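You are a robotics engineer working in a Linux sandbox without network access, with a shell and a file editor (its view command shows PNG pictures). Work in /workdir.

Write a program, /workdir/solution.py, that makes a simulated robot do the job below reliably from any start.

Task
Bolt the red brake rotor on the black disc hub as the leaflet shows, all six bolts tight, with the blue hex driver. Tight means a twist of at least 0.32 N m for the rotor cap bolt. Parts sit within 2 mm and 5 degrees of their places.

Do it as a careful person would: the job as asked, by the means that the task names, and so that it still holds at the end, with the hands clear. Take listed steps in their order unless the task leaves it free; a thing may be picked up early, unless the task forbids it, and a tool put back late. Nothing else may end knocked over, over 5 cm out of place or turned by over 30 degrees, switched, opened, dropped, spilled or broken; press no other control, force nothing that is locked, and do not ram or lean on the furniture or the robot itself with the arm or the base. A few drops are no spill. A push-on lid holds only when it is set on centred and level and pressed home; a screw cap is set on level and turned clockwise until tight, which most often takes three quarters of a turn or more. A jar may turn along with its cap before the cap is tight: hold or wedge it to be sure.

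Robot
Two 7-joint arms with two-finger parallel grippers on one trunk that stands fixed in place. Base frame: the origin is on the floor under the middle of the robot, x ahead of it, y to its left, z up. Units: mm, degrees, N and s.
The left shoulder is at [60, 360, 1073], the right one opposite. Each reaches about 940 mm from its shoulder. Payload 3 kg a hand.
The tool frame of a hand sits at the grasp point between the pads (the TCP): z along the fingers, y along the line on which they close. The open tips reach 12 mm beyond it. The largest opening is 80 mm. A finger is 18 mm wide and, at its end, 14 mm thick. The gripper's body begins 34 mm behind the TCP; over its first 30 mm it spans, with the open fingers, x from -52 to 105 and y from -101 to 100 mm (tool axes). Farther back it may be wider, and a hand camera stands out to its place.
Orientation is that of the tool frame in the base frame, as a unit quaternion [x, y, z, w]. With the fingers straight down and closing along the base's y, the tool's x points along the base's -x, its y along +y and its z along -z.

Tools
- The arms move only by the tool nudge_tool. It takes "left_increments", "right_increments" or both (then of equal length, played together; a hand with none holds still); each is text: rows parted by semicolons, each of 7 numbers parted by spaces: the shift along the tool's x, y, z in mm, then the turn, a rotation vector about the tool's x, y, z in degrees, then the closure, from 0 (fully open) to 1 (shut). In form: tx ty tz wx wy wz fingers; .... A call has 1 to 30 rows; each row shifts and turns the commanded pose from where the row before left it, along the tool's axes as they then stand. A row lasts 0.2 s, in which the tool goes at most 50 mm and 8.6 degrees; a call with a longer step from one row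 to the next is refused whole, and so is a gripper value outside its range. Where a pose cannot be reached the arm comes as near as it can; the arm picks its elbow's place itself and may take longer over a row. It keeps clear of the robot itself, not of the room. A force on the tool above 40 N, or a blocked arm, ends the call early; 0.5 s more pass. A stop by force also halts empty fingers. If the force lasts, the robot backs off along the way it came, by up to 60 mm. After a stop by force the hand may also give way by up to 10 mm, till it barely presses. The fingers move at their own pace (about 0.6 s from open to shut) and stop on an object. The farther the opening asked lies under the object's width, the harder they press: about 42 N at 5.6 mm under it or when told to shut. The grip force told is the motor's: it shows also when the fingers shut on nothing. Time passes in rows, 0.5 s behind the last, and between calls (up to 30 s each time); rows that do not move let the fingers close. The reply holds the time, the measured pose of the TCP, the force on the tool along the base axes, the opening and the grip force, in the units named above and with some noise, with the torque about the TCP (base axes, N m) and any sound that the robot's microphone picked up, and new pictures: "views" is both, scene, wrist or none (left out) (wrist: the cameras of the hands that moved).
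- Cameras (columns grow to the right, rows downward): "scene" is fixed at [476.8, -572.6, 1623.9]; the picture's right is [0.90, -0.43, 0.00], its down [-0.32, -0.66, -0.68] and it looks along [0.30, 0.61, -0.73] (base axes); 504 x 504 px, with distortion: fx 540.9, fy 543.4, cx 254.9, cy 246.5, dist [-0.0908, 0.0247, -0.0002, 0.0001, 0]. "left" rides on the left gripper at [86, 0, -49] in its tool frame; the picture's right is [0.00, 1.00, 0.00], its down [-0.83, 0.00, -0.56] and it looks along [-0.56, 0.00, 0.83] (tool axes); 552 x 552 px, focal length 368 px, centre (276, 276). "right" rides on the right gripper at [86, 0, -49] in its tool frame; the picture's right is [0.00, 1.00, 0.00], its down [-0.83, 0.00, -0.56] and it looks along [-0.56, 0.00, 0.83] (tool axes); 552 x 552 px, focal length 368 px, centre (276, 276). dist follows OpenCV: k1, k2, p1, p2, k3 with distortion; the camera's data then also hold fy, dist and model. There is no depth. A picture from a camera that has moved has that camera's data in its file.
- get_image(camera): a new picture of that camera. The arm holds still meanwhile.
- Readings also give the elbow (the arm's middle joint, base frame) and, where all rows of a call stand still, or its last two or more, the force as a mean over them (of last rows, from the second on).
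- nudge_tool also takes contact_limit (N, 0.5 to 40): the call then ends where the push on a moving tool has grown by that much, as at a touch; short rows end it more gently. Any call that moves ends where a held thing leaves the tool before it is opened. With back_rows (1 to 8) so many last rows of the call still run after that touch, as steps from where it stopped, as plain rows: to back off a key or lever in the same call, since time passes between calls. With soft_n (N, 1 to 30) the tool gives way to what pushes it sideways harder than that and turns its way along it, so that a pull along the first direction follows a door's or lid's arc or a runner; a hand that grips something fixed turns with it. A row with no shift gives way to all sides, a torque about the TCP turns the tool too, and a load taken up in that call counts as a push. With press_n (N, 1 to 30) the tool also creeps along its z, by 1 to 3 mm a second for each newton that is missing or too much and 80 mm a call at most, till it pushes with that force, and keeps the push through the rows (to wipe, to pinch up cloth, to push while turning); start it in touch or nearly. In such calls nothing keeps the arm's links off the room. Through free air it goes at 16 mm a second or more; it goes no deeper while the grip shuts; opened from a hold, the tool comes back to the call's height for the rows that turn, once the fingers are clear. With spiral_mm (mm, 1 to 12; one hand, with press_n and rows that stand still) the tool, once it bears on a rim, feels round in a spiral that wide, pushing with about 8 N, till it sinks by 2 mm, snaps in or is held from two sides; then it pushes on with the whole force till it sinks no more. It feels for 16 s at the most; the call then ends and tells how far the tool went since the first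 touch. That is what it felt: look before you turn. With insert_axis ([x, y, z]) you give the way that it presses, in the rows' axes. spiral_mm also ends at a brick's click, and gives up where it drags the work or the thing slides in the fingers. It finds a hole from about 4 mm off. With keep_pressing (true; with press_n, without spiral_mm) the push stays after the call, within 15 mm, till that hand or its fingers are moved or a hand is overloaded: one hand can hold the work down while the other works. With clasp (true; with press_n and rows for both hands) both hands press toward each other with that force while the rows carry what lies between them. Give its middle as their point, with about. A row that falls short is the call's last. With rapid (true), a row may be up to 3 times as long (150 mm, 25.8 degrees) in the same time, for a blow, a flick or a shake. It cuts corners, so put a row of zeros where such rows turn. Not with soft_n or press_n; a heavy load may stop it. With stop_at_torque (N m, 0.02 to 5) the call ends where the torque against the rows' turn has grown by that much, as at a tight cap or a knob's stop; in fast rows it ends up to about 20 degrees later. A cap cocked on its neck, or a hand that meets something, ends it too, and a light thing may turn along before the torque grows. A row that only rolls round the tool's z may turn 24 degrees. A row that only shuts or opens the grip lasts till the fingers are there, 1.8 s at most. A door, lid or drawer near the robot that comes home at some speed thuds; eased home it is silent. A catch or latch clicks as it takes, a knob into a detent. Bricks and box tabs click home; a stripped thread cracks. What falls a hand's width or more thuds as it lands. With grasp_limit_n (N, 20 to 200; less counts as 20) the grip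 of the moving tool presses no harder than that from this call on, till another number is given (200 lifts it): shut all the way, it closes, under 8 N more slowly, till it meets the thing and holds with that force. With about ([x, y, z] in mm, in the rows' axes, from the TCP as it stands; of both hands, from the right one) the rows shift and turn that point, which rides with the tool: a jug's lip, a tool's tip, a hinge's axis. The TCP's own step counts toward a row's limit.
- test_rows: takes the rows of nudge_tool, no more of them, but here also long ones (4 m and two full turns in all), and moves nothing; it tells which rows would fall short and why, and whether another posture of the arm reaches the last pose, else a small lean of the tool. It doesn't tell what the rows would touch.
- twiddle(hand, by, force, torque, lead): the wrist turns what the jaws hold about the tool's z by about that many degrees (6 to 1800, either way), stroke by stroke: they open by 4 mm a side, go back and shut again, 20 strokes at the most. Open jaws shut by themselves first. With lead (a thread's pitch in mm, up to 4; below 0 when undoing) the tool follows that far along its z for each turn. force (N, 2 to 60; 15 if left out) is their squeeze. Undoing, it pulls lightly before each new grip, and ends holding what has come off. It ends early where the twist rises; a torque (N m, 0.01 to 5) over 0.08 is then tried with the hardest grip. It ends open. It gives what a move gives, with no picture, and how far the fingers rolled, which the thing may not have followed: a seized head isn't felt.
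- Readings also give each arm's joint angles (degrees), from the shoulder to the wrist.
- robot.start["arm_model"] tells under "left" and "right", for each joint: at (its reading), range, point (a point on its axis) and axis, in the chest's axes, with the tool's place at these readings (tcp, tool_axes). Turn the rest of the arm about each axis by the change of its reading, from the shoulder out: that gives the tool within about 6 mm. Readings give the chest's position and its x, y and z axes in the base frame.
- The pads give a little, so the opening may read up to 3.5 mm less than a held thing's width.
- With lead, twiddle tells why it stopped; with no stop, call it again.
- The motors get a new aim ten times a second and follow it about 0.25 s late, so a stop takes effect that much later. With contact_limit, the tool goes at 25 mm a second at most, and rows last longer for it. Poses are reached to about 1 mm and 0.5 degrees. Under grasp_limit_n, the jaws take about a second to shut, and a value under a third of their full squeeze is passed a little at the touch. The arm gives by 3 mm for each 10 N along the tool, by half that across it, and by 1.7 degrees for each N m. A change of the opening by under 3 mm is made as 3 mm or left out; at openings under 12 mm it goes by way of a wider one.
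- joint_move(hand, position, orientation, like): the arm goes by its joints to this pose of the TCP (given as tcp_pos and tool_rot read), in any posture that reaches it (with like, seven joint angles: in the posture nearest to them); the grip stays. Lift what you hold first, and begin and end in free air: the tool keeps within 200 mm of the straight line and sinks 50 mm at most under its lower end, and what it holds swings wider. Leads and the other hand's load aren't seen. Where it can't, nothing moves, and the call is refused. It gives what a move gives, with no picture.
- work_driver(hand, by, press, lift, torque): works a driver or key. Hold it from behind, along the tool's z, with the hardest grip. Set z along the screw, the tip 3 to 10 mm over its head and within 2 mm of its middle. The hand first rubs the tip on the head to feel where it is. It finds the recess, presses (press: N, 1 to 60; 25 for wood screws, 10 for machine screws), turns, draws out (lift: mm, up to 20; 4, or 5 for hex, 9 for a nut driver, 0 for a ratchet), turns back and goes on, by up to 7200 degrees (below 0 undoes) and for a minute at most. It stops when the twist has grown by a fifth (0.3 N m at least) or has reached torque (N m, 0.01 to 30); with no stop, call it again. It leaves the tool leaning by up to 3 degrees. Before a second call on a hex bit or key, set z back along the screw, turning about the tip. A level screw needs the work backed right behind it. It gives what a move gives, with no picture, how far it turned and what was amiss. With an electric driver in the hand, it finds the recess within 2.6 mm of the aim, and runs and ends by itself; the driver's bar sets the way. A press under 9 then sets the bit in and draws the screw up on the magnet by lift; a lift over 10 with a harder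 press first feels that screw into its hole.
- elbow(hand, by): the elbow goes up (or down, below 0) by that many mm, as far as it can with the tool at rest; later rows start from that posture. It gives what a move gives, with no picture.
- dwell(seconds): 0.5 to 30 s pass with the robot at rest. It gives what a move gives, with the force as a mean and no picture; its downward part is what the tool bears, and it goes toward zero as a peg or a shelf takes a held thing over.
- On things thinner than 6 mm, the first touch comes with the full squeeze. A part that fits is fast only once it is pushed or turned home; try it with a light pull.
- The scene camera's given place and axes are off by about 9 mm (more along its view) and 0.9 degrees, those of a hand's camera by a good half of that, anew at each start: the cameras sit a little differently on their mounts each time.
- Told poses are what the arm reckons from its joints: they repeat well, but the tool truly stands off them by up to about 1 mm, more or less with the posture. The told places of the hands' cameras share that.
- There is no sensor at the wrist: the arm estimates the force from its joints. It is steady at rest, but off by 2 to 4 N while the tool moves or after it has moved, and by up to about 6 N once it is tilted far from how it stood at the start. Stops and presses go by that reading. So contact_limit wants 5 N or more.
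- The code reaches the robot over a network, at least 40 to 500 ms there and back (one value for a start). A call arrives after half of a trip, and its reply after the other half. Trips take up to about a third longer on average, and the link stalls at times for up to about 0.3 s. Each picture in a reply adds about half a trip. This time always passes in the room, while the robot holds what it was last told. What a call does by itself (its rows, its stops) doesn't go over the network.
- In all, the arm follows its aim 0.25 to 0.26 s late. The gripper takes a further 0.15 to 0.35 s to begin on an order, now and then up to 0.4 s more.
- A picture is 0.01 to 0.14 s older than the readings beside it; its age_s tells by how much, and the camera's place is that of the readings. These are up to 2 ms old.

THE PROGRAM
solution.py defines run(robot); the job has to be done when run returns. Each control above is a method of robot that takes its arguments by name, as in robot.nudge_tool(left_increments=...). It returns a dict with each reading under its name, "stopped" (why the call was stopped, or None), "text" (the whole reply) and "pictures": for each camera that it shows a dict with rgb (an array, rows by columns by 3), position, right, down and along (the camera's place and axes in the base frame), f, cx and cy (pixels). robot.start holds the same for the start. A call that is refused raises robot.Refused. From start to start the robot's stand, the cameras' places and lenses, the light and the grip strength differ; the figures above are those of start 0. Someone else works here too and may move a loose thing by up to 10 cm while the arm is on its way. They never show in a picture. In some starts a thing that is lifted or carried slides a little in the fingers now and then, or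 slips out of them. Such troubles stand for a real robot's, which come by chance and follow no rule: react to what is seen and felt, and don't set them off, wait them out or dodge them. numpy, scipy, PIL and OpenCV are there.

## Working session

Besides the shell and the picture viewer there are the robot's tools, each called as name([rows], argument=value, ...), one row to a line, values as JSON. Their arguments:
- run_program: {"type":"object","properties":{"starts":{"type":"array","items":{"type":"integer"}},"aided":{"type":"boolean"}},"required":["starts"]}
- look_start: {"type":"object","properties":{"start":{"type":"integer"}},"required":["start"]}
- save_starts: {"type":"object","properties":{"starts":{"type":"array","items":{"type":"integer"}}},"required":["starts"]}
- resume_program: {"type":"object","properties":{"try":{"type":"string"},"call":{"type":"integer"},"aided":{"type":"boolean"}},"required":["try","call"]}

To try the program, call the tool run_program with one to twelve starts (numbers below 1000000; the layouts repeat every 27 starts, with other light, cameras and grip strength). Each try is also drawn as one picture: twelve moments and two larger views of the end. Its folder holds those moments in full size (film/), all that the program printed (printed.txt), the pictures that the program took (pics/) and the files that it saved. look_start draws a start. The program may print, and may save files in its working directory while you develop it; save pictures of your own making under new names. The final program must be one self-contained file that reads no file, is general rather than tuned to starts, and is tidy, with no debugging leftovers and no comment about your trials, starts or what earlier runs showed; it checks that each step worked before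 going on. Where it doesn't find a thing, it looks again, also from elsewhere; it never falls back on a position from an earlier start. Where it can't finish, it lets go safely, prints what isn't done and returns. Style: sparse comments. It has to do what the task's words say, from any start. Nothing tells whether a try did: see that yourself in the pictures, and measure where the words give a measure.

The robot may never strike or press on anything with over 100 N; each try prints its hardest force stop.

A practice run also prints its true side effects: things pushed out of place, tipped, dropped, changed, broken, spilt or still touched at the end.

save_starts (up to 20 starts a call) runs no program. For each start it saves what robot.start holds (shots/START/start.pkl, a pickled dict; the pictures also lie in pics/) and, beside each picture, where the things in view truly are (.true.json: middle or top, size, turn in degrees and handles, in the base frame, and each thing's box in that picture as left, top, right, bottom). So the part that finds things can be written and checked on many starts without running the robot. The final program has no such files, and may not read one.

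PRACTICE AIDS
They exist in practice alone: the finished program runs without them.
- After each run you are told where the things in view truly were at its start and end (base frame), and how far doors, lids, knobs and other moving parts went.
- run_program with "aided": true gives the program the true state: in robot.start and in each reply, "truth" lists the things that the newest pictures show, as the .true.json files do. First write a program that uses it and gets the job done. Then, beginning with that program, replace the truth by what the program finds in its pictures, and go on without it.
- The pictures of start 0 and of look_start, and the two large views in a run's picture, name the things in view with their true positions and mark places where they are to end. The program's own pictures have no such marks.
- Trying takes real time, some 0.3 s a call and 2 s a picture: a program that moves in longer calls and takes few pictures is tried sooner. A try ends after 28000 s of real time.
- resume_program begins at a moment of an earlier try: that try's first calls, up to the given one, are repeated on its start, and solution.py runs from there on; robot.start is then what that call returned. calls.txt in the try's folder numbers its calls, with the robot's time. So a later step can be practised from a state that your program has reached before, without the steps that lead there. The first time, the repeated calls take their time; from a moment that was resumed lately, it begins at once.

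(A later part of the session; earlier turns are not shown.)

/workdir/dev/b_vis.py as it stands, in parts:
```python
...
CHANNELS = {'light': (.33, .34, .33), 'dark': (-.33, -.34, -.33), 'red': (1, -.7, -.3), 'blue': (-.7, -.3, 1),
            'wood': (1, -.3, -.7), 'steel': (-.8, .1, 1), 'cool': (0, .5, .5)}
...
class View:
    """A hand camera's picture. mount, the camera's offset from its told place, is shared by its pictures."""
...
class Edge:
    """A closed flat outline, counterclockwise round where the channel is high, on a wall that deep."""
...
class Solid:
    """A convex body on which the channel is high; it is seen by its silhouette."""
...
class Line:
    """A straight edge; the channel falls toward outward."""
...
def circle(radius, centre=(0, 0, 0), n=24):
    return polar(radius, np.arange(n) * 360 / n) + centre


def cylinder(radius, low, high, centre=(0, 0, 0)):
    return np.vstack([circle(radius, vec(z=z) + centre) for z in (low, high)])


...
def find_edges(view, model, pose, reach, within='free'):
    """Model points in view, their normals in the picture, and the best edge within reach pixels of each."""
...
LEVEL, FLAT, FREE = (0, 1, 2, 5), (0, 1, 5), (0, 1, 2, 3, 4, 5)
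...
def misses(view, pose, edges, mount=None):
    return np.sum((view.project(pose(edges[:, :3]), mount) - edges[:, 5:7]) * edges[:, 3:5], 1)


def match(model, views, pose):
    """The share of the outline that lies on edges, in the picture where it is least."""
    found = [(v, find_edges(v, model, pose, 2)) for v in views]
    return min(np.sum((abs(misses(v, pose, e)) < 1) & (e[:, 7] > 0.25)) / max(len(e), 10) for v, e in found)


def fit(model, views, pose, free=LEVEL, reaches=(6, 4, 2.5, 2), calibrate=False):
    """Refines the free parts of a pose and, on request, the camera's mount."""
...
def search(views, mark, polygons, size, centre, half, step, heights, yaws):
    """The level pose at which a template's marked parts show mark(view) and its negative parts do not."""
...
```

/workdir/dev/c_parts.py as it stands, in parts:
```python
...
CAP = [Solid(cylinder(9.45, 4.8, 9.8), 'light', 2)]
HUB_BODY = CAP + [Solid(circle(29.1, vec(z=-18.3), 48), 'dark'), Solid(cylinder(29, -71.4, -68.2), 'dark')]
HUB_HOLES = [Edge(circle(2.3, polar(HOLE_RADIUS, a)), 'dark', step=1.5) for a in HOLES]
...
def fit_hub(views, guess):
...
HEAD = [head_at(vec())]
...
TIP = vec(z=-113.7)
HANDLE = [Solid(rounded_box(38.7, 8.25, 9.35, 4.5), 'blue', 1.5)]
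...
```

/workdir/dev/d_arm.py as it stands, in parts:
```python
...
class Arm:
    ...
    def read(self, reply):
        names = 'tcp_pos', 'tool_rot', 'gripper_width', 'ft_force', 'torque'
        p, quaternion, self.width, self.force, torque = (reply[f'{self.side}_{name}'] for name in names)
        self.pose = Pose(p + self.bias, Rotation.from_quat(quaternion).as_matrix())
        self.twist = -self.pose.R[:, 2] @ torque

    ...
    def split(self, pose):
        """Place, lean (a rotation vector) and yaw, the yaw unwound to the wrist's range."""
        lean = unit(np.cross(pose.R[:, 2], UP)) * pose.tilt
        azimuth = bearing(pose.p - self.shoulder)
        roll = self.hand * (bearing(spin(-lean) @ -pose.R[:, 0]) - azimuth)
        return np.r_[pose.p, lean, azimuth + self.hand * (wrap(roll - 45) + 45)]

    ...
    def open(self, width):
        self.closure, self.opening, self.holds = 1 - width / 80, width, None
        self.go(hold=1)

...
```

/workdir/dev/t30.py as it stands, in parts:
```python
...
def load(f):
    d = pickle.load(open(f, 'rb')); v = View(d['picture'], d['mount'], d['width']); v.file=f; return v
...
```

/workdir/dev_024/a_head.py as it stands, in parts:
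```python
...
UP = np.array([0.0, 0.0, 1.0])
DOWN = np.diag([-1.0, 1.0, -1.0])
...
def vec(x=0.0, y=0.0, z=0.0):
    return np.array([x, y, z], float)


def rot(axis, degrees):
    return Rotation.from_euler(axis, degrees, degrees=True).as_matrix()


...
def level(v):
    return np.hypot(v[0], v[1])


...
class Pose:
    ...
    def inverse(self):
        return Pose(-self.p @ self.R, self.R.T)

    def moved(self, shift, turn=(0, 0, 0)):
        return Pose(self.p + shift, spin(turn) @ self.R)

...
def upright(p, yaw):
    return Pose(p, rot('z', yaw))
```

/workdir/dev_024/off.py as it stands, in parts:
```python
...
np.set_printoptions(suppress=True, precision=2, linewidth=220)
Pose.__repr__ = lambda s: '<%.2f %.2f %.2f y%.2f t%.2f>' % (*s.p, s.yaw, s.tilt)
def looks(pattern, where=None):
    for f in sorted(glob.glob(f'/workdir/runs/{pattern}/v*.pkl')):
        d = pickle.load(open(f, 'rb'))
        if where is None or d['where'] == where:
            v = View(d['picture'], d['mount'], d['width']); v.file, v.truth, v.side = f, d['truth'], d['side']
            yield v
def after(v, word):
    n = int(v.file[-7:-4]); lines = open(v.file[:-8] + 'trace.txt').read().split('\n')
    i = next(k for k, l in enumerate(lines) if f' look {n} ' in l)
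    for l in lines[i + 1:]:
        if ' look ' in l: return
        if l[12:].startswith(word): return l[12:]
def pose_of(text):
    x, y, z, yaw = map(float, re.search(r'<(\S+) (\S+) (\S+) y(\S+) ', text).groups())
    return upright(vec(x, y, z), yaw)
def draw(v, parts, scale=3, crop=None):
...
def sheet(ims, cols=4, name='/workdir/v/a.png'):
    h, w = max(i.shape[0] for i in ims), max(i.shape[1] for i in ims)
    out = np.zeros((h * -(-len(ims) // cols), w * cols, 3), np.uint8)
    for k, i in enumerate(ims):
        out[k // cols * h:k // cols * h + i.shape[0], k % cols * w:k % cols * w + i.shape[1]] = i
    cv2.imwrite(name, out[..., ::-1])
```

View /workdir/v/a.png

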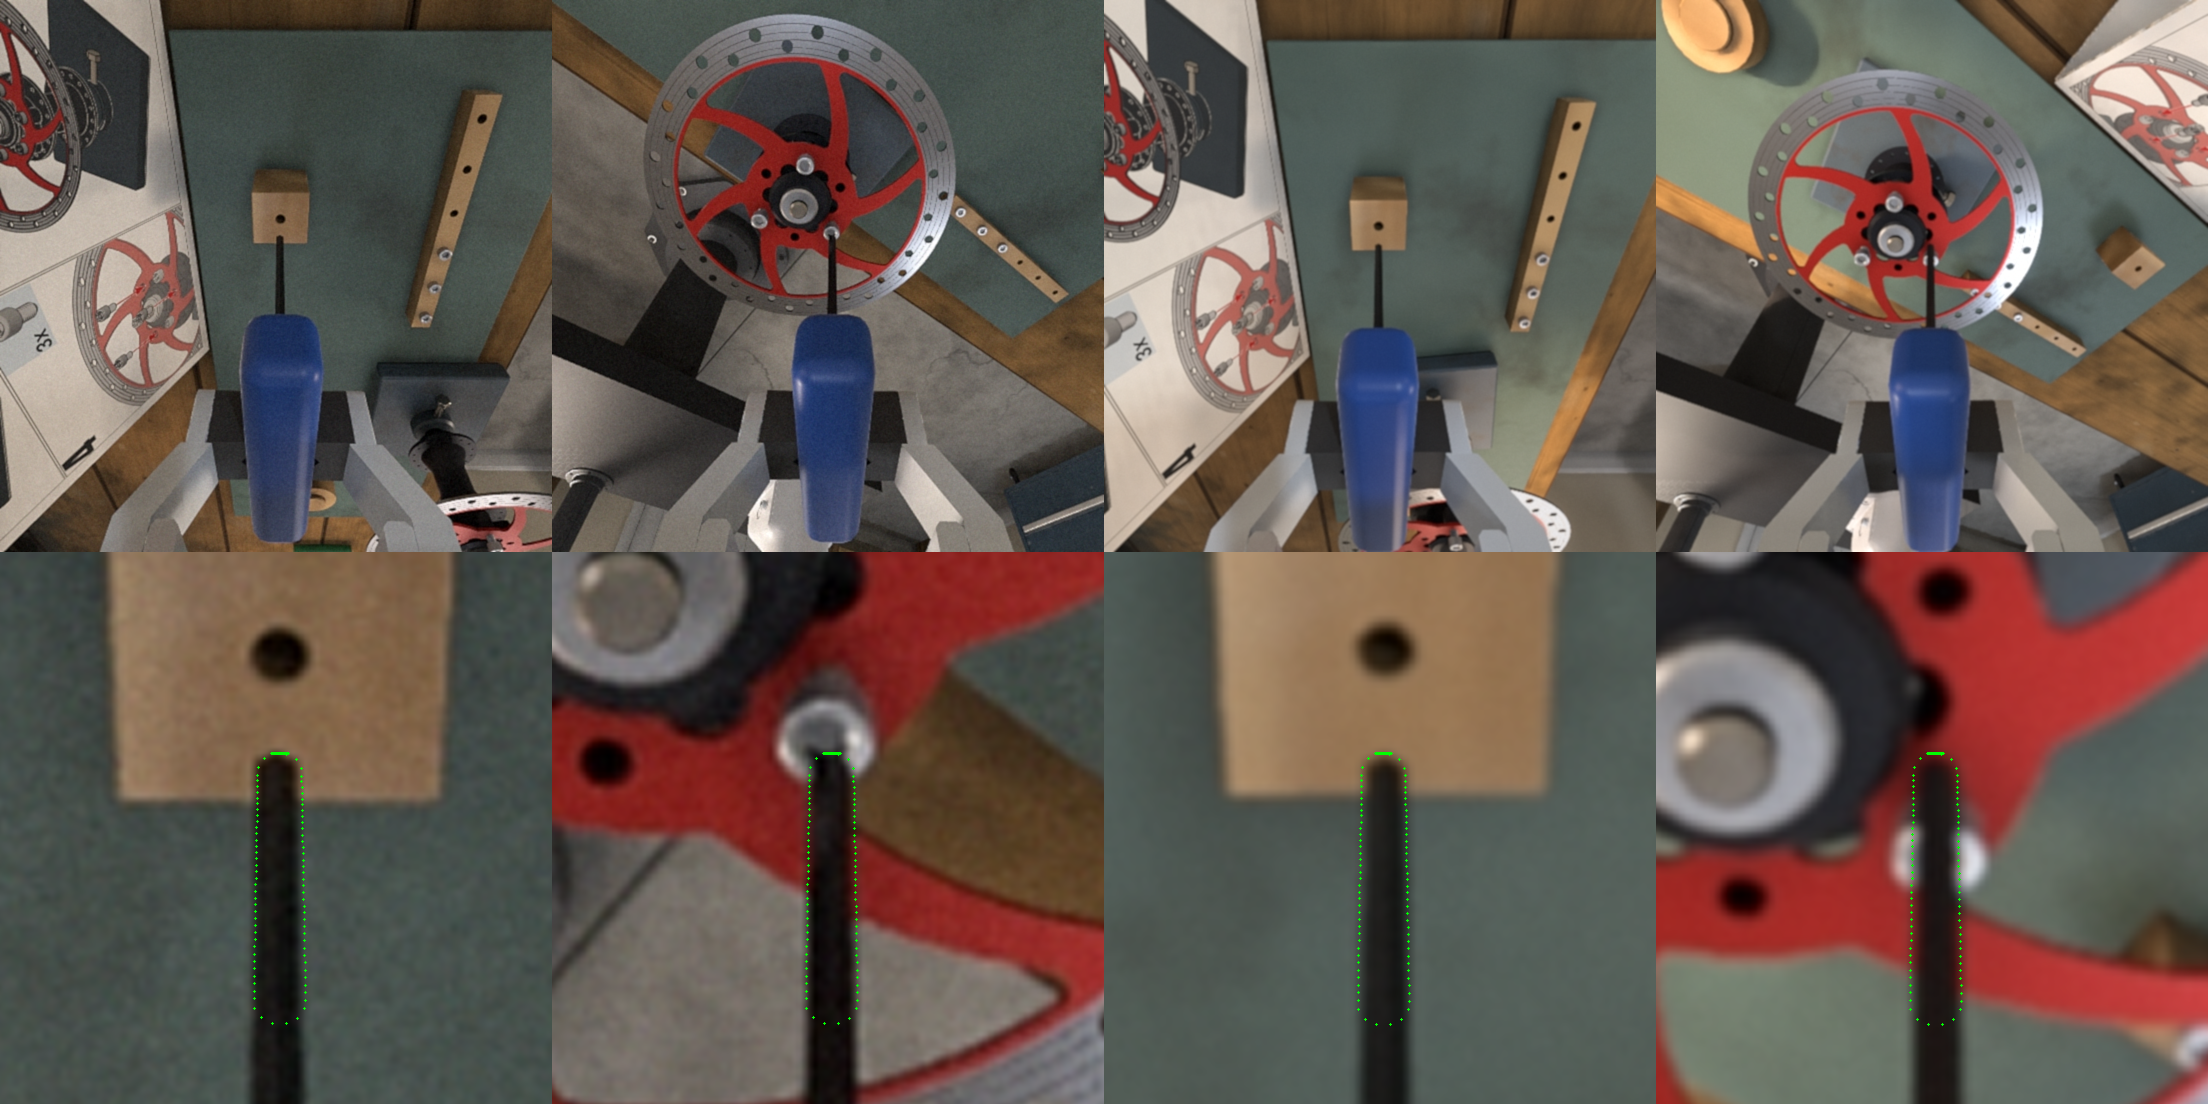

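```bash
cd /workdir; cat > dev/t31.py <<'E'
exec(open('/workdir/dev/off.py').read())
def dbg(*a): pass
ims=[]
for v in looks('025_start*','check_bolt'):
    t = after(v,'seen bolt')
    if not t: continue
    sc = float(t.split('> ')[1].split()[0])
    p = pose_of(t)
    if sc < 0.62:
        print(v.file[-22:], sc)
        ims.append(draw(v, [(HEAD, p)], 5, (p.p, 30)))
sheet(ims[:18],6)
E
python3 dev/t31.py
```

```text
/025_start101/v064.pkl 0.5
/025_start105/v050.pkl 0.35
/025_start105/v063.pkl 0.3
/025_start105/v076.pkl 0.3
/025_start105/v089.pkl 0.3
/025_start105/v102.pkl 0.35
/025_start105/v115.pkl 0.4
/025_start106/v076.pkl 0.4
/025_start106/v089.pkl 0.4
```

View /workdir/v/a.png

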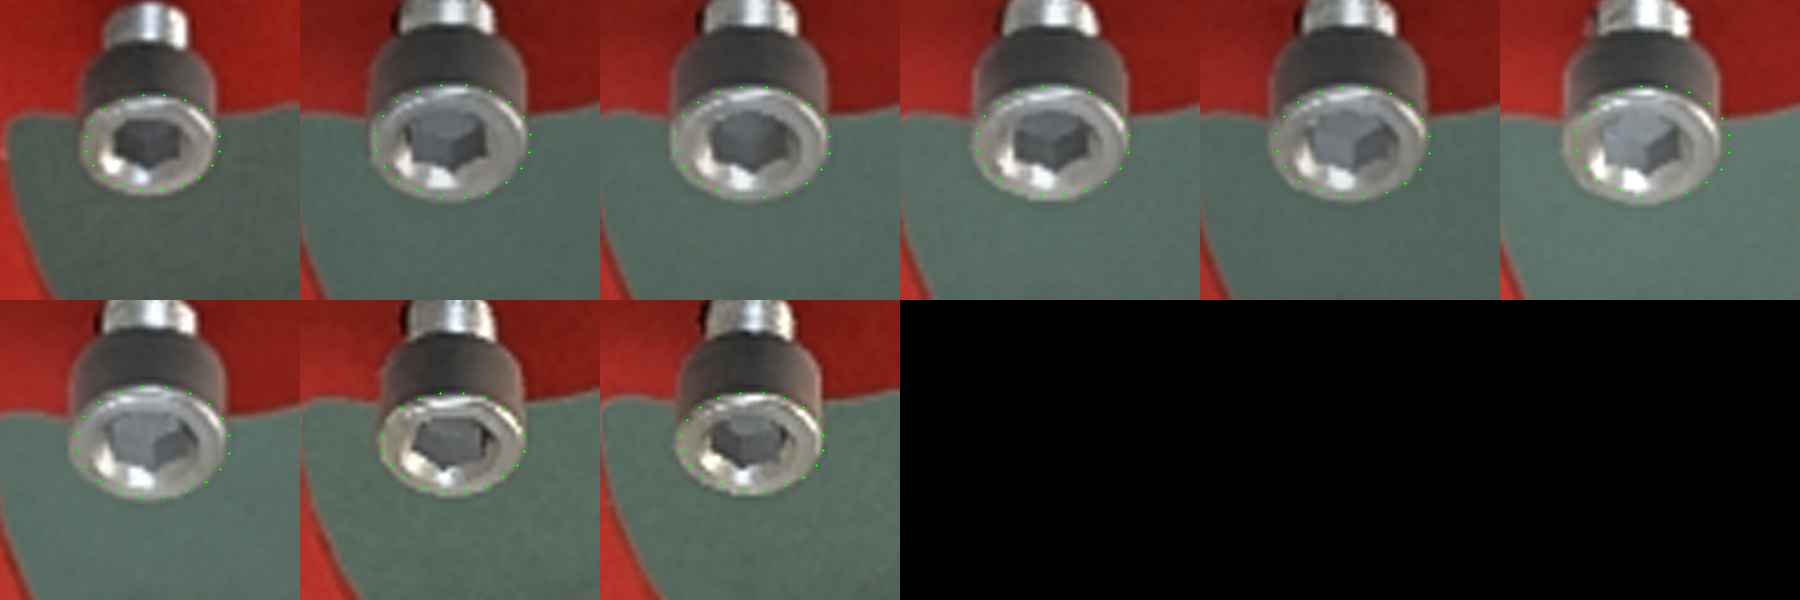

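```bash
cd /workdir; cat > dev/t32.py <<'E'
exec(open('/workdir/dev/off.py').read())
def dbg(*a): pass
CHANNELS['pale'] = (-.3, .3, 1)
chs = ('steel','cool','light','pale')
def H(ch, r=4.0): return [Edge(circle(r, -UP * 0.7), ch, step=1.2)]
for where in ('check_bolt','take_bolt'):
    res = {c: [] for c in chs}; neg = {c: [] for c in chs}
    for v in looks('02[25]_start*', where):
        t = after(v,'seen bolt')
        if not t: continue
        p = pose_of(t)
        for c in chs:
            q = fit(H(c), [v], p, (0,1), (4,2)); res[c].append((match(H(c), [v], q), level(q.p-p.p)))
        if where == 'check_bolt':
            r = pose_of(after(v,'seen rotor'))
            for a in (60,-60):
                e = Pose(r.p + rot('z',a) @ (p.p - r.p))
                if any(np.hypot(*(np.array(x['centre'][:2]) - e.p[:2])) < 5 for x in v.truth if 'bolt' in x['name']): continue
                for c in chs:
                    q = fit(H(c), [v], e, (0,1), (4,2)); neg[c].append(match(H(c), [v], q))
    for c in chs:
        a = np.array(res[c]); print(where, c, len(a), np.percentile(a[:,0],[0,2,10,50]), 'shift', np.percentile(a[:,1],[50,90,100]), 'neg', np.percentile(neg[c],[50,80,90,100]) if neg[c] else '')
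E
python3 dev/t32.py
```

```text
check_bolt steel 56 [0.3  0.35 0.43 0.95] shift [0.01 0.04 0.61] neg [0.07 0.1  0.1  0.1 ]
check_bolt cool 56 [0.7  0.71 0.85 0.95] shift [0.06 0.19 0.53] neg [0.   0.   0.   0.08]
check_bolt light 56 [0.65 0.71 0.85 0.95] shift [0.06 0.2  0.52] neg [0.   0.   0.01 0.25]
check_bolt pale 56 [0.7  0.76 0.85 0.95] shift [0.05 0.18 0.52] neg [0.   0.09 0.1  0.2 ]
take_bolt steel 73 [0.   0.7  0.85 0.95] shift [0.01 0.01 0.03] neg 
take_bolt cool 73 [0.   0.72 0.8  0.9 ] shift [0.11 0.23 0.31] neg 
take_bolt light 73 [0.   0.7  0.75 0.9 ] shift [0.11 0.24 0.36] neg 
take_bolt pale 73 [0.   0.75 0.85 0.9 ] shift [0.1  0.21 0.29] neg 
```

```bash
cd /workdir; sed -n 190,199p runs/025_start102/trace.txt | cut -c1-260; grep -h ' felt ' runs/02[25]*/trace.txt | sed 's/.*felt //' | tr -d '[]' | awk '{print $3}' | sort -n | tr '\n' ' '; echo; grep -h 'stroke' runs/025_start100/trace.txt | head -30; grep -h -E 'stowed|set |mounted' runs/025*/trace.txt | cut -c1-200
```

```text
 126  221.2 plan 0 -3.50 30.91
 127  222.3     r go 1 <678.02 61.03 971.93 y27.29 t0.11> e [-0.21 -0.28  0.06] f [-0.10 -0.10 1.70] tw -0.09 w 13.60 g 0.00  
 128  229.1     r go 30 <685.52 -164.07 939.33 y169.67 t0.16> e [-1.   -0.33  1.27] f [-1.20 0.00 1.90] tw 0.05 w 13.60 g 0.10  
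 129  230.6     r go 4 <685.52 -163.87 857.23 y169.79 t0.46> e [-1.   -0.13  1.05] f [-1.20 -0.20 4.00] tw 0.02 w 13.60 g 0.10  
 130  230.6     look 36 e [-1.32 -0.41  1.36] [-0.42 -0.09 -0.28] bias [-0.24 -0.61  0.19]
 130  230.6 seen rack <688.93 -150.70 827.38 y-0.01 t0.00> 0.86 moved [-1.03 -0.35  0.  ] tried 0
 130  230.6 seen bolt <688.79 -164.33 832.38 y0.00 t0.00> 0.95 moved [-0.14  0.37  0.  ] tried 0
 131  232.4     r go 4 <685.06 -164.11 843.99 y169.79 t0.46> e [-0.28 -0.39  0.81] f [-2.30 -0.30 4.00] tw -0.01 w 13.60 g 0.00  
 132  235.0     r go 10 <685.06 -164.31 839.49 y169.79 t0.36> e [-0.28 -0.59  3.31] f [-3.60 0.40 7.00] tw 0.09 w 13.60 g 0.20  
 132  235.0 ##### TROUBLE the rack was not felt where it was seen
-0.75 -0.71 -0.66 -0.6 -0.58 -0.57 -0.53 -0.52 -0.51 -0.48 -0.47 -0.46 -0.45 -0.42 -0.41 -0.35 -0.34 -0.33 -0.26 -0.26 -0.23 -0.23 -0.23 -0.22 -0.21 -0.19 -0.17 -0.15 -0.14 -0.14 -0.13 -0.13 -0.13 -0.11 -0.11 -0.1 -0.09 -0.08 -0.08 -0.07 -0.03 -0.02 -0.02 -0.01 -0. rotor rotor was 0.05 0.09 0.09 0.1 0.12 0.13 0.13 0.14 0.18 0.2 0.27 0.28 0.28 0.29 0.33 0.35 0.36 0.36 0.38 0.42 0.44 0.44 0.46 0.52 0.54 0.64 
 138  233.7 stroke 10.00 9.48 False
 141  243.6 stroke 9.48 8.98 False
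 144  253.3 stroke 8.98 8.07 False
 149  265.6 stroke 8.07 7.48 False
 154  277.8 stroke 7.48 6.77 False
 159  290.4 stroke 6.77 6.17 False
 164  304.7 stroke 6.17 5.68 False
 168  315.7 stroke 5.68 5.17 True
 181  340.4 stroke 10.00 9.29 False
 184  350.4 stroke 9.29 8.79 False
 189  362.8 stroke 8.79 7.80 False
 193  373.9 stroke 7.80 7.18 False
 198  386.2 stroke 7.18 6.49 False
 201  397.9 stroke 6.49 6.08 False
 206  411.4 stroke 6.08 5.49 False
 211  424.3 stroke 5.49 4.78 True
 225  451.5 stroke 10.00 9.72 False
 228  461.3 stroke 9.72 8.81 False
 233  473.7 stroke 8.81 8.11 False
 236  483.5 stroke 8.11 7.22 False
 241  496.1 stroke 7.22 7.03 False
 245  507.2 stroke 7.03 6.12 False
 249  520.1 stroke 6.12 5.52 False
 253  531.4 stroke 5.52 5.22 True
 339  673.2 stroke 10.00 9.28 False
 342  683.2 stroke 9.28 8.69 False
 345  693.2 stroke 8.69 7.89 False
 350  705.6 stroke 7.89 7.48 False
 355  717.9 stroke 7.48 6.59 False
 358  727.8 stroke 6.59 5.99 False
  51   82.8 set -0.20 <734.70 -30.81 930.81 y-30.01 t0.34>
  57   92.4 mounted <734.41 -30.88 930.93 y-30.05 t0.05> 0.78 <733.80 -30.61 929.00 y-29.98 t0.00> 0.89 <734.47 -30.99 929.00 y-29.98 t0.00>
 269  558.9 stowed [  0.19   0.17 -38.92]
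 467  991.6 stowed [  0.08   0.08 -38.86]
 111  191.5 set -0.97 <703.20 -1.91 930.75 y-30.73 t0.49>
 117  202.6 mounted <702.89 -1.74 931.34 y-30.86 t0.01> 0.90 <702.60 -1.85 929.72 y29.11 t0.00> 0.97 <702.57 -1.91 929.72 y29.11 t0.00>
 343  705.7 stowed [ -0.04  -0.29 -38.61]
 536 1149.0 stowed [  0.93  -0.16 -38.85]
  67  120.7 set -1.09 <654.78 50.55 930.00 y-29.96 t0.05>
  73  130.4 mounted <655.14 50.62 931.62 y-29.71 t0.08> 0.89 <654.84 50.61 929.09 y-29.73 t0.00> 0.77 <654.88 50.46 929.09 y-29.73 t0.00>
  67  113.0 set -0.60 <657.24 47.03 930.69 y-30.23 t0.57>
  73  122.8 mounted <657.06 47.53 931.44 y-30.12 t0.08> 0.85 <656.70 47.80 929.29 y-29.96 t0.00> 0.91 <656.91 47.83 929.29 y-29.96 t0.00>
 302  616.4 stowed [ -0.3    0.13 -39.  ]
  63  138.2 set 1.35 <703.36 -2.37 933.23 y-30.77 t0.22>
  64  140.5 set -0.86 <702.95 -2.36 931.02 y-30.76 t0.11>
  70  150.8 mounted <703.49 -1.93 932.09 y-30.66 t0.19> 0.91 <703.30 -1.88 929.88 y29.48 t0.00> 0.86 <703.14 -1.90 929.88 y29.48 t0.00>
 381  791.8 stowed [  0.09  -0.2  -39.21]
  67  114.6 set -0.20 <656.93 50.15 930.93 y-30.18 t0.19>
  73  124.6 mounted <657.19 50.58 931.56 y-30.01 t0.15> 0.88 <657.22 50.25 929.13 y-30.05 t0.00> 0.89 <657.43 50.14 929.13 y-30.05 t0.00>
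 286  589.8 stowed [  0.57   0.16 -38.87]
 487 1027.5 stowed [  0.23  -0.19 -38.99]
  51  117.1 set -0.58 <685.41 18.50 930.80 y-30.15 t0.35>
  57  128.1 mounted <685.60 19.28 931.57 y-29.98 t0.11> 0.73 <685.33 19.01 929.38 y-30.05 t0.00> 0.89 <685.31 18.86 929.38 y-30.05 t0.00>
 287  677.9 stowed [ -0.23  -0.3  -38.  ]
 482 1169.5 stowed [ -0.24  -0.28 -37.91]
 258  431.7 set -0.64 <696.15 38.50 931.09 y-23.78 t0.26>
 264  441.6 mounted <696.57 38.49 931.74 y-23.77 t0.11> 0.81 <695.89 38.75 929.73 y-23.83 t0.00> 0.91 <695.93 38.76 929.73 y-23.83 t0.00>
 460  904.0 stowed [  0.14  -0.05 -38.57]
 652 1354.2 stowed [  0.61  -0.12 -38.51]
  51   88.2 set 0.15 <734.53 -29.90 931.10 y-30.20 t0.60>
  57   99.5 mounted <734.20 -30.01 931.15 y-30.07 t0.14> 0.80 <733.94 -30.08 928.95 y-30.09 t0.00> 0.91 <734.09 -30.04 928.95 y-30.09 t0.00>
 265  577.8 stowed [  0.25  -0.03 -39.14]
 466 1035.1 stowed [ -0.22   0.03 -38.81]
 113  188.1 set -0.58 <699.84 36.19 931.05 y-22.77 t0.22>
 119  197.5 mounted <700.00 36.54 931.34 y-22.66 t0.13> 0.77 <699.47 36.52 929.63 y-22.85 t0.00> 0.91 <699.88 36.59 929.63 y-22.85 t0.00>
 209  350.8 stowed [  0.03  -1.83 -41.28]
```

```bash
cd /workdir; for s in 101 111; do echo == $s; grep -A9 'stroke .* True' runs/025_start$s/trace.txt | grep -E 'stroke|roll' | sed 's/<[^>]*>//; s/e \[[^]]*\]//' | cut -c1-110 | head -24; done
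```

```text
== 101
 233  442.4 stroke 5.37 5.19 True
 234  443.8     r roll 4   f [1.90 0.00 2.70] tw 0.51 w 16.90 g 24.20  
 235  445.3     r roll 4   f [1.50 -0.70 2.20] tw 0.74 w 17.40 g 24.10  
 236  446.5     r roll 3   f [0.90 -0.10 1.50] tw 0.24 w 16.90 g 23.90  
 282  561.3 stroke 5.19 5.08 True
 283  562.7     r roll 4   f [2.80 -0.90 1.70] tw 0.77 w 16.90 g 24.10  
 284  564.2     r roll 4   f [3.00 -1.20 1.50] tw 0.77 w 17.40 g 23.60  
 285  565.5     r roll 3   f [1.10 0.70 2.90] tw 0.26 w 16.90 g 23.90  
 331  683.2 stroke 4.90 4.73 True
 332  684.6     r roll 4   f [0.30 0.60 -0.10] tw 0.28 w 16.90 g 23.90  
 333  686.1     r roll 4   f [2.40 0.30 1.90] tw 0.72 w 16.90 g 24.20  
 334  687.6     r roll 4   f [2.40 -0.80 2.30] tw 0.89 w 17.10 g 24.00  
 335  689.0     r roll 4   f [2.10 -1.70 1.60] tw 0.62 w 17.50 g 23.80  
 336  690.3     r roll 3   f [1.40 -0.50 0.20] tw 0.20 w 16.90 g 24.00  
 436  898.7 stroke 4.73 4.83 True
 437  900.2     r roll 4   f [1.30 2.10 1.10] tw 0.61 w 17.20 g 24.20  
 438  901.5     r roll 3   f [-0.30 0.70 0.30] tw 0.23 w 16.90 g 24.10  
 476 1002.9 stroke 5.48 5.48 True
 477 1004.4     r roll 4   f [2.00 -0.60 2.20] tw 0.32 w 16.90 g 24.20  
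 478 1005.9     r roll 4   f [1.30 -1.40 2.20] tw 0.61 w 17.10 g 24.00  
 479 1007.4     r roll 4   f [0.80 -0.70 2.70] tw 0.73 w 17.50 g 24.40  
 480 1008.7     r roll 3   f [2.50 -1.40 2.10] tw 0.21 w 16.90 g 24.50  
 526 1129.9 stroke 5.04 4.54 True
 527 1131.4     r roll 4   f [1.10 0.10 2.20] tw 0.22 w 16.90 g 24.00  
== 111
 166  331.1 stroke 5.51 5.41 True
 167  332.6     r roll 4   f [0.30 -0.40 0.50] tw 0.23 w 17.00 g 44.00  
 168  334.2     r roll 4   f [0.60 -0.80 0.70] tw 0.48 w 17.00 g 43.70  
 169  335.7     r roll 4   f [-0.20 -1.40 1.70] tw 0.66 w 17.00 g 44.10  
 170  337.3     r roll 4   f [2.00 -1.50 0.50] tw 0.61 w 17.00 g 43.90  
 171  338.8     r roll 4   f [-0.20 1.60 0.00] tw 0.93 w 17.50 g 44.00  
 172  340.1     r roll 3   f [-0.10 0.00 0.40] tw -0.00 w 17.00 g 44.30  
 206  438.9 stroke 5.31 4.91 True
 207  440.5     r roll 4   f [1.20 -0.70 0.90] tw -0.03 w 17.00 g 44.30  
 208  442.0     r roll 4   f [0.10 -0.60 1.10] tw 0.28 w 17.00 g 43.70  
 209  443.6     r roll 4   f [-0.30 -2.00 -0.30] tw 0.68 w 17.00 g 43.90  
 210  445.1     r roll 4   f [-0.80 -2.10 -0.50] tw 0.59 w 17.00 g 43.90  
 211  446.7     r roll 4   f [-1.50 -1.20 -0.50] tw 0.67 w 17.30 g 43.50  
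 212  448.0     r roll 3   f [0.80 0.50 0.40] tw -0.03 w 17.00 g 44.10  
 249  549.1 stroke 5.36 5.45 True
 250  550.7     r roll 4   f [1.80 -0.90 -0.30] tw 0.10 w 17.00 g 43.80  
 251  552.3     r roll 4   f [0.20 -1.30 0.80] tw 0.36 w 17.00 g 43.90  
 252  553.8     r roll 4   f [-0.30 -1.30 0.20] tw 0.54 w 17.00 g 43.70  
 253  555.4     r roll 4   f [0.30 -0.80 0.50] tw 0.48 w 17.00 g 43.60  
 254  556.9     r roll 4   f [0.10 -1.20 -0.70] tw 0.64 w 17.00 g 44.00  
 255  558.5     r roll 4   f [-1.20 -1.50 1.10] tw 0.76 w 17.30 g 43.80  
 256  559.8     r roll 3   f [0.60 0.20 -0.50] tw 0.01 w 17.00 g 43.30  
 370  794.3 stroke 5.79 5.19 True
 371  795.8     r roll 4   f [1.80 -0.40 0.00] tw 0.14 w 17.00 g 44.40  
```

```bash
cd /workdir; cat > dev/t33.py <<'E'
exec(open('/workdir/dev/off.py').read())
ims=[]
for v in looks('028_start104'):
    hub = upright(vec(834.36,-30.01,929.5), -30)
    for model in (HUB_BODY, HUB_BODY[1:]):
        for d in (vec(), vec(2,1), vec(-2,2)):
            q = fit(model, [v], hub.moved(d), (0,1), (6,4,2))
            print(q, match(model,[v],q), [match([m],[v],q) for m in model])
    ims.append(draw(v, [(HUB_BODY, q)], 2))
sheet(ims,1)
E
python3 dev/t33.py
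```

```text
<835.15 -29.93 929.50 y-30.00 t0.00> 0.328125 [np.float64(0.11428571428571428), np.float64(0.21739130434782608), np.float64(0.5957446808510638)]
<835.15 -29.93 929.50 y-30.00 t0.00> 0.328125 [np.float64(0.11428571428571428), np.float64(0.21739130434782608), np.float64(0.5957446808510638)]
<831.61 -29.31 929.50 y-30.00 t0.00> 0.2109375 [np.float64(0.2571428571428571), np.float64(0.2391304347826087), np.float64(0.14893617021276595)]
<835.21 -29.91 929.50 y-30.00 t0.00> 0.3978494623655914 [np.float64(0.1956521739130435), np.float64(0.5957446808510638)]
<835.21 -29.91 929.50 y-30.00 t0.00> 0.3978494623655914 [np.float64(0.1956521739130435), np.float64(0.5957446808510638)]
<835.20 -29.92 929.50 y-30.00 t0.00> 0.40860215053763443 [np.float64(0.21739130434782608), np.float64(0.5957446808510638)]
```

View /workdir/v/a.png

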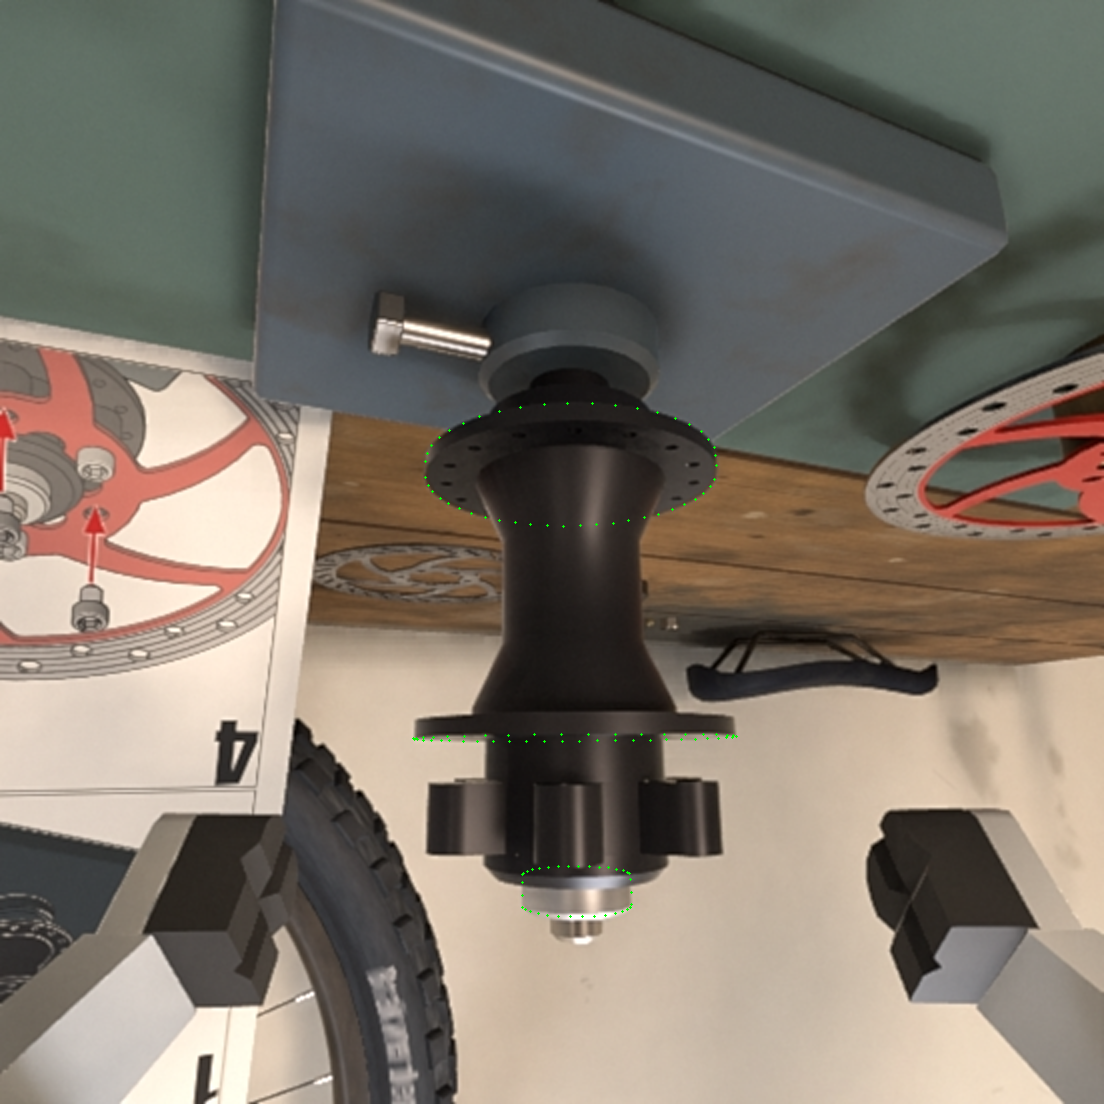

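```bash
cd /workdir; cat > dev/t34.py <<'E'
exec(open('/workdir/dev/off.py').read())
FL = [Solid(cylinder(29, z-3.3, z), 'dark') for z in (-18.3, -68.2)]
for v in looks('028_start104'):
    hub = upright(vec(834.36,-30.01,929.5), -30)
    for model in (FL, FL+CAP):
        for d in (vec(), vec(2,1), vec(-2,2), vec(10,0), vec(0,10)):
            q = fit(model, [v], hub.moved(d), (0,1), (6,4,2))
            print(q, match(model,[v],q), [round(float(match([m],[v],q)),2) for m in model])
old = HUB_BODY
import itertools
for run in sorted(glob.glob('runs/025_*')):
    vs = [v for v in looks(run[5:]) if False]
    fs = sorted(glob.glob(run+'/v*.pkl'))[:22]
    ds = [pickle.load(open(f,'rb')) for f in fs]
    tr = open(run+'/trace.txt').read().split('\n')
    l = next(l for l in tr if l[12:].startswith('hub <'))
    k = tr.index(l); n = int(re.search(r'look (\d+)', next(x for x in tr[k::-1] if ' look ' in x)).group(1))
    vs = [View(d['picture'], d['mount'], d['width']) for d in ds[n-1:n+1]]
    t = next(t['centre'] for d in ds for t in d['truth'] if 'hub' in t['name']) if any('hub' in t['name'] for d in ds for t in d['truth']) else None
    g = pose_of(l)
    out = []
    for HUB_BODY in (old, CAP + FL):
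        q = fit_hub(vs, Pose(g.p + vec(2,-2,1)))
        out += [q, '%.2f %.2f' % (match(HUB_HOLES, vs, q), match(HUB_BODY, vs, q))]
    print(run[-8:], t, *out)
E
python3 dev/t34.py
```

```text
<835.40 -29.84 929.50 y-30.00 t0.00> 0.5212765957446809 [0.45, 0.6]
<835.40 -29.84 929.50 y-30.00 t0.00> 0.5212765957446809 [0.45, 0.6]
<835.39 -29.84 929.50 y-30.00 t0.00> 0.5212765957446809 [0.45, 0.6]
<841.70 -28.46 929.50 y-30.00 t0.00> 0.24468085106382978 [0.26, 0.23]
<835.87 -18.25 929.50 y-30.00 t0.00> 0.11702127659574468 [0.09, 0.15]
<835.35 -29.85 929.50 y-30.00 t0.00> 0.40310077519379844 [0.45, 0.6, 0.09]
<835.35 -29.85 929.50 y-30.00 t0.00> 0.40310077519379844 [0.45, 0.6, 0.09]
<833.74 -29.45 929.50 y-30.00 t0.00> 0.2868217054263566 [0.38, 0.28, 0.17]
<841.74 -28.51 929.50 y-30.00 t0.00> 0.1937984496124031 [0.26, 0.21, 0.09]
<834.77 -18.35 929.50 y-30.00 t0.00> 0.11627906976744186 [0.09, 0.13, 0.14]
start100 [735.0, -30.0, 877.0] <735.31 -30.08 929.35 y-30.07 t0.00> 0.96 0.62 <735.31 -30.09 929.37 y-30.06 t0.00> 0.96 0.64
start101 [835.0, -30.0, 877.0] <835.98 -29.85 929.71 y-30.03 t0.00> 0.94 0.64 <835.98 -29.85 929.74 y-30.03 t0.00> 0.94 0.65
start102 [785.0, 20.0, 877.0] <785.14 19.40 930.06 y-29.97 t0.00> 0.94 0.61 <785.12 19.39 930.08 y-29.96 t0.00> 0.94 0.64
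start104 [835.0, -30.0, 877.0] <834.36 -30.01 929.50 y-29.98 t0.00> 0.93 0.62 <834.37 -30.02 929.53 y-29.98 t0.00> 0.93 0.67
start105 [785.0, 20.0, 877.0] <786.13 19.15 930.01 y-30.14 t0.00> 1.00 0.59 <786.11 19.15 930.04 y-30.13 t0.00> 1.00 0.63
start106 [835.0, -30.0, 877.0] <835.47 -29.74 930.28 y-30.02 t0.00> 0.98 0.60 <835.47 -29.74 930.30 y-30.01 t0.00> 0.98 0.67
start107 [785.0, 20.0, 877.0] <784.31 19.95 930.00 y-29.99 t0.00> 0.98 0.62 <784.31 19.95 930.00 y-29.98 t0.00> 0.98 0.62
start108 [785.0, 70.0, 877.0] <783.63 69.08 929.35 y-30.00 t0.00> 0.96 0.57 <783.62 69.09 929.39 y-29.99 t0.00> 0.96 0.62
start109 [685.0, 20.0, 877.0] <685.47 20.43 929.78 y-30.05 t0.00> 1.00 0.61 <685.46 20.43 929.80 y-30.04 t0.00> 1.00 0.65
start110 [735.0, 20.0, 877.0] <735.78 19.60 930.27 y-30.04 t0.00> 0.98 0.58 <735.77 19.60 930.29 y-30.03 t0.00> 0.98 0.64
start111 [735.0, -30.0, 877.0] <734.83 -30.77 929.79 y-30.08 t0.00> 0.96 0.61 <734.83 -30.77 929.81 y-30.07 t0.00> 0.96 0.65
5_start2 [735.0, 20.0, 877.0] <736.50 19.59 928.73 y-30.16 t0.00> 0.93 0.58 <736.51 19.61 928.73 y-30.12 t0.00> 0.93 0.59
```

```bash
cd /workdir; cat > dev/t35.py <<'E'
exec(open('/workdir/dev/off.py').read())
def dbg(*a): pass
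BIT = [Solid(cylinder(1.9, 0, 35, TIP), 'gloom', 1), Line(TIP + (-1.85, -0.7, 0), TIP + (-1.85, 0.7, 0), (-1, 0, 0), 'gloom', 30)]
END = [Line((-37.4, -3, -7.95), (-37.4, 3, -7.95), (-1, 0, -1), 'blue')]
for run in sorted(glob.glob('runs/025_*')):
    held = None
    for v in looks(run[5:]):
        d = pickle.load(open(v.file,'rb'))
        if not (16 < v.opening < 18 and v.side == 'right' and d['where'] in ('take_driver','tighten','return_driver')): continue
        if d['where'] == 'take_driver':
            pose = v.tool @ Pose(vec(), DOWN)
            pose = fit(HANDLE + BIT, [v], pose, FREE, (4, 3, 2))
            held = v.tool.inverse() @ pose
            print('\n', run[-8:], held, held(TIP), 'm %.2f %.2f %.2f' % tuple(match(m, [v], pose) for m in (HANDLE, BIT, END)), end=' | ')
        pose = v.tool @ held
        e = find_edges(v, END, pose, 3)
        print('%.1f' % np.median(misses(v, pose, e)), end=' ')
E
python3 dev/t35.py
```

```text
 start100 <0.33 -0.01 -1.03 y-179.92 t0.38> [ -0.39   0.22 112.67] m 0.97 0.96 1.00 | -0.5 -0.5 0.6 1.5 0.8 
 start100 <0.86 -0.02 -1.00 y-179.91 t0.27> [  0.32  -0.09 112.7 ] m 0.97 0.96 1.00 | -0.5 -0.5 -0.8 -0.6 -1.5 
 start101 <1.08 -0.01 -1.39 y-179.97 t0.29> [  0.89   0.52 112.31] m 0.82 0.96 0.70 | -0.9 -0.7 0.2 -2.9 -2.2 -3.0 -3.0 
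 start101 <-0.21 -0.03 -0.79 y-179.93 t0.29> [ -0.78   0.08 112.91] m 0.94 0.96 0.80 | -0.6 -1.0 -2.7 -3.0 -3.0 -1.7 
 start102 <0.96 0.07 -0.06 y-179.85 t0.68> [ -0.33  -0.31 113.63] m 0.98 0.98 0.70 | -0.9 -0.2 -0.9 -0.8 -0.8 -0.9 
 start105 <0.40 0.11 -0.10 y-179.88 t0.48> [ -0.5   -0.18 113.6 ] m 0.88 0.96 0.70 | -0.9 -1.8 -1.1 -0.0 -1.8 0.1 0.6 
 start106 <-0.17 0.00 0.10 y-179.84 t0.46> [ -0.16  -0.9  113.8 ] m 0.89 0.96 1.00 | -0.5 -0.5 1.3 2.6 1.6 
 start107 <0.37 0.15 -0.12 y-179.87 t0.39> [ -0.38   0.   113.58] m 0.92 0.96 0.70 | -0.6 -0.5 -0.4 1.2 0.4 
 start107 <0.67 0.14 -0.91 y-179.86 t0.39> [  0.16  -0.45 112.79] m 0.88 0.96 0.80 | -0.6 -0.6 0.9 -1.2 -1.1 
 start109 <0.80 0.25 -1.33 y-179.77 t0.33> [  0.2    0.02 112.37] m 0.98 0.96 1.00 | -0.5 -1.0 1.2 2.0 2.5 -0.2 
 start109 <0.56 0.23 -1.33 y-179.77 t0.30> [  0.    -0.   112.36] m 0.96 0.96 0.90 | -0.7 -0.9 -1.2 -3.0 0.3 
 start110 <0.59 -0.02 -0.70 y179.87 t0.35> [ -0.11   0.06 113.  ] m 0.94 0.96 1.00 | -0.6 -0.9 1.9 1.0 -1.7 
 start110 <0.77 -0.02 -1.56 y179.89 t0.65> [ -0.35   0.61 112.14] m 0.96 0.96 0.80 | -0.8 -1.0 1.1 2.8 3.0 3.0 
 start111 <1.02 -0.04 -0.40 y179.86 t0.50> [  0.05   0.21 113.29] m 0.96 0.96 0.80 | -0.8 -1.0 2.8 1.8 2.6 
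 start111 <1.00 -0.03 -0.54 y179.85 t0.22> [  0.71   0.3  113.16] m 0.96 0.96 1.00 | -0.5 -0.7 -0.8 -2.9 -2.5 
 5_start2 <0.50 0.09 -0.11 y-179.78 t0.63> [ -0.72  -0.17 113.58] m 0.99 0.66 0.80 | -0.5 -0.4 -0.5 
```

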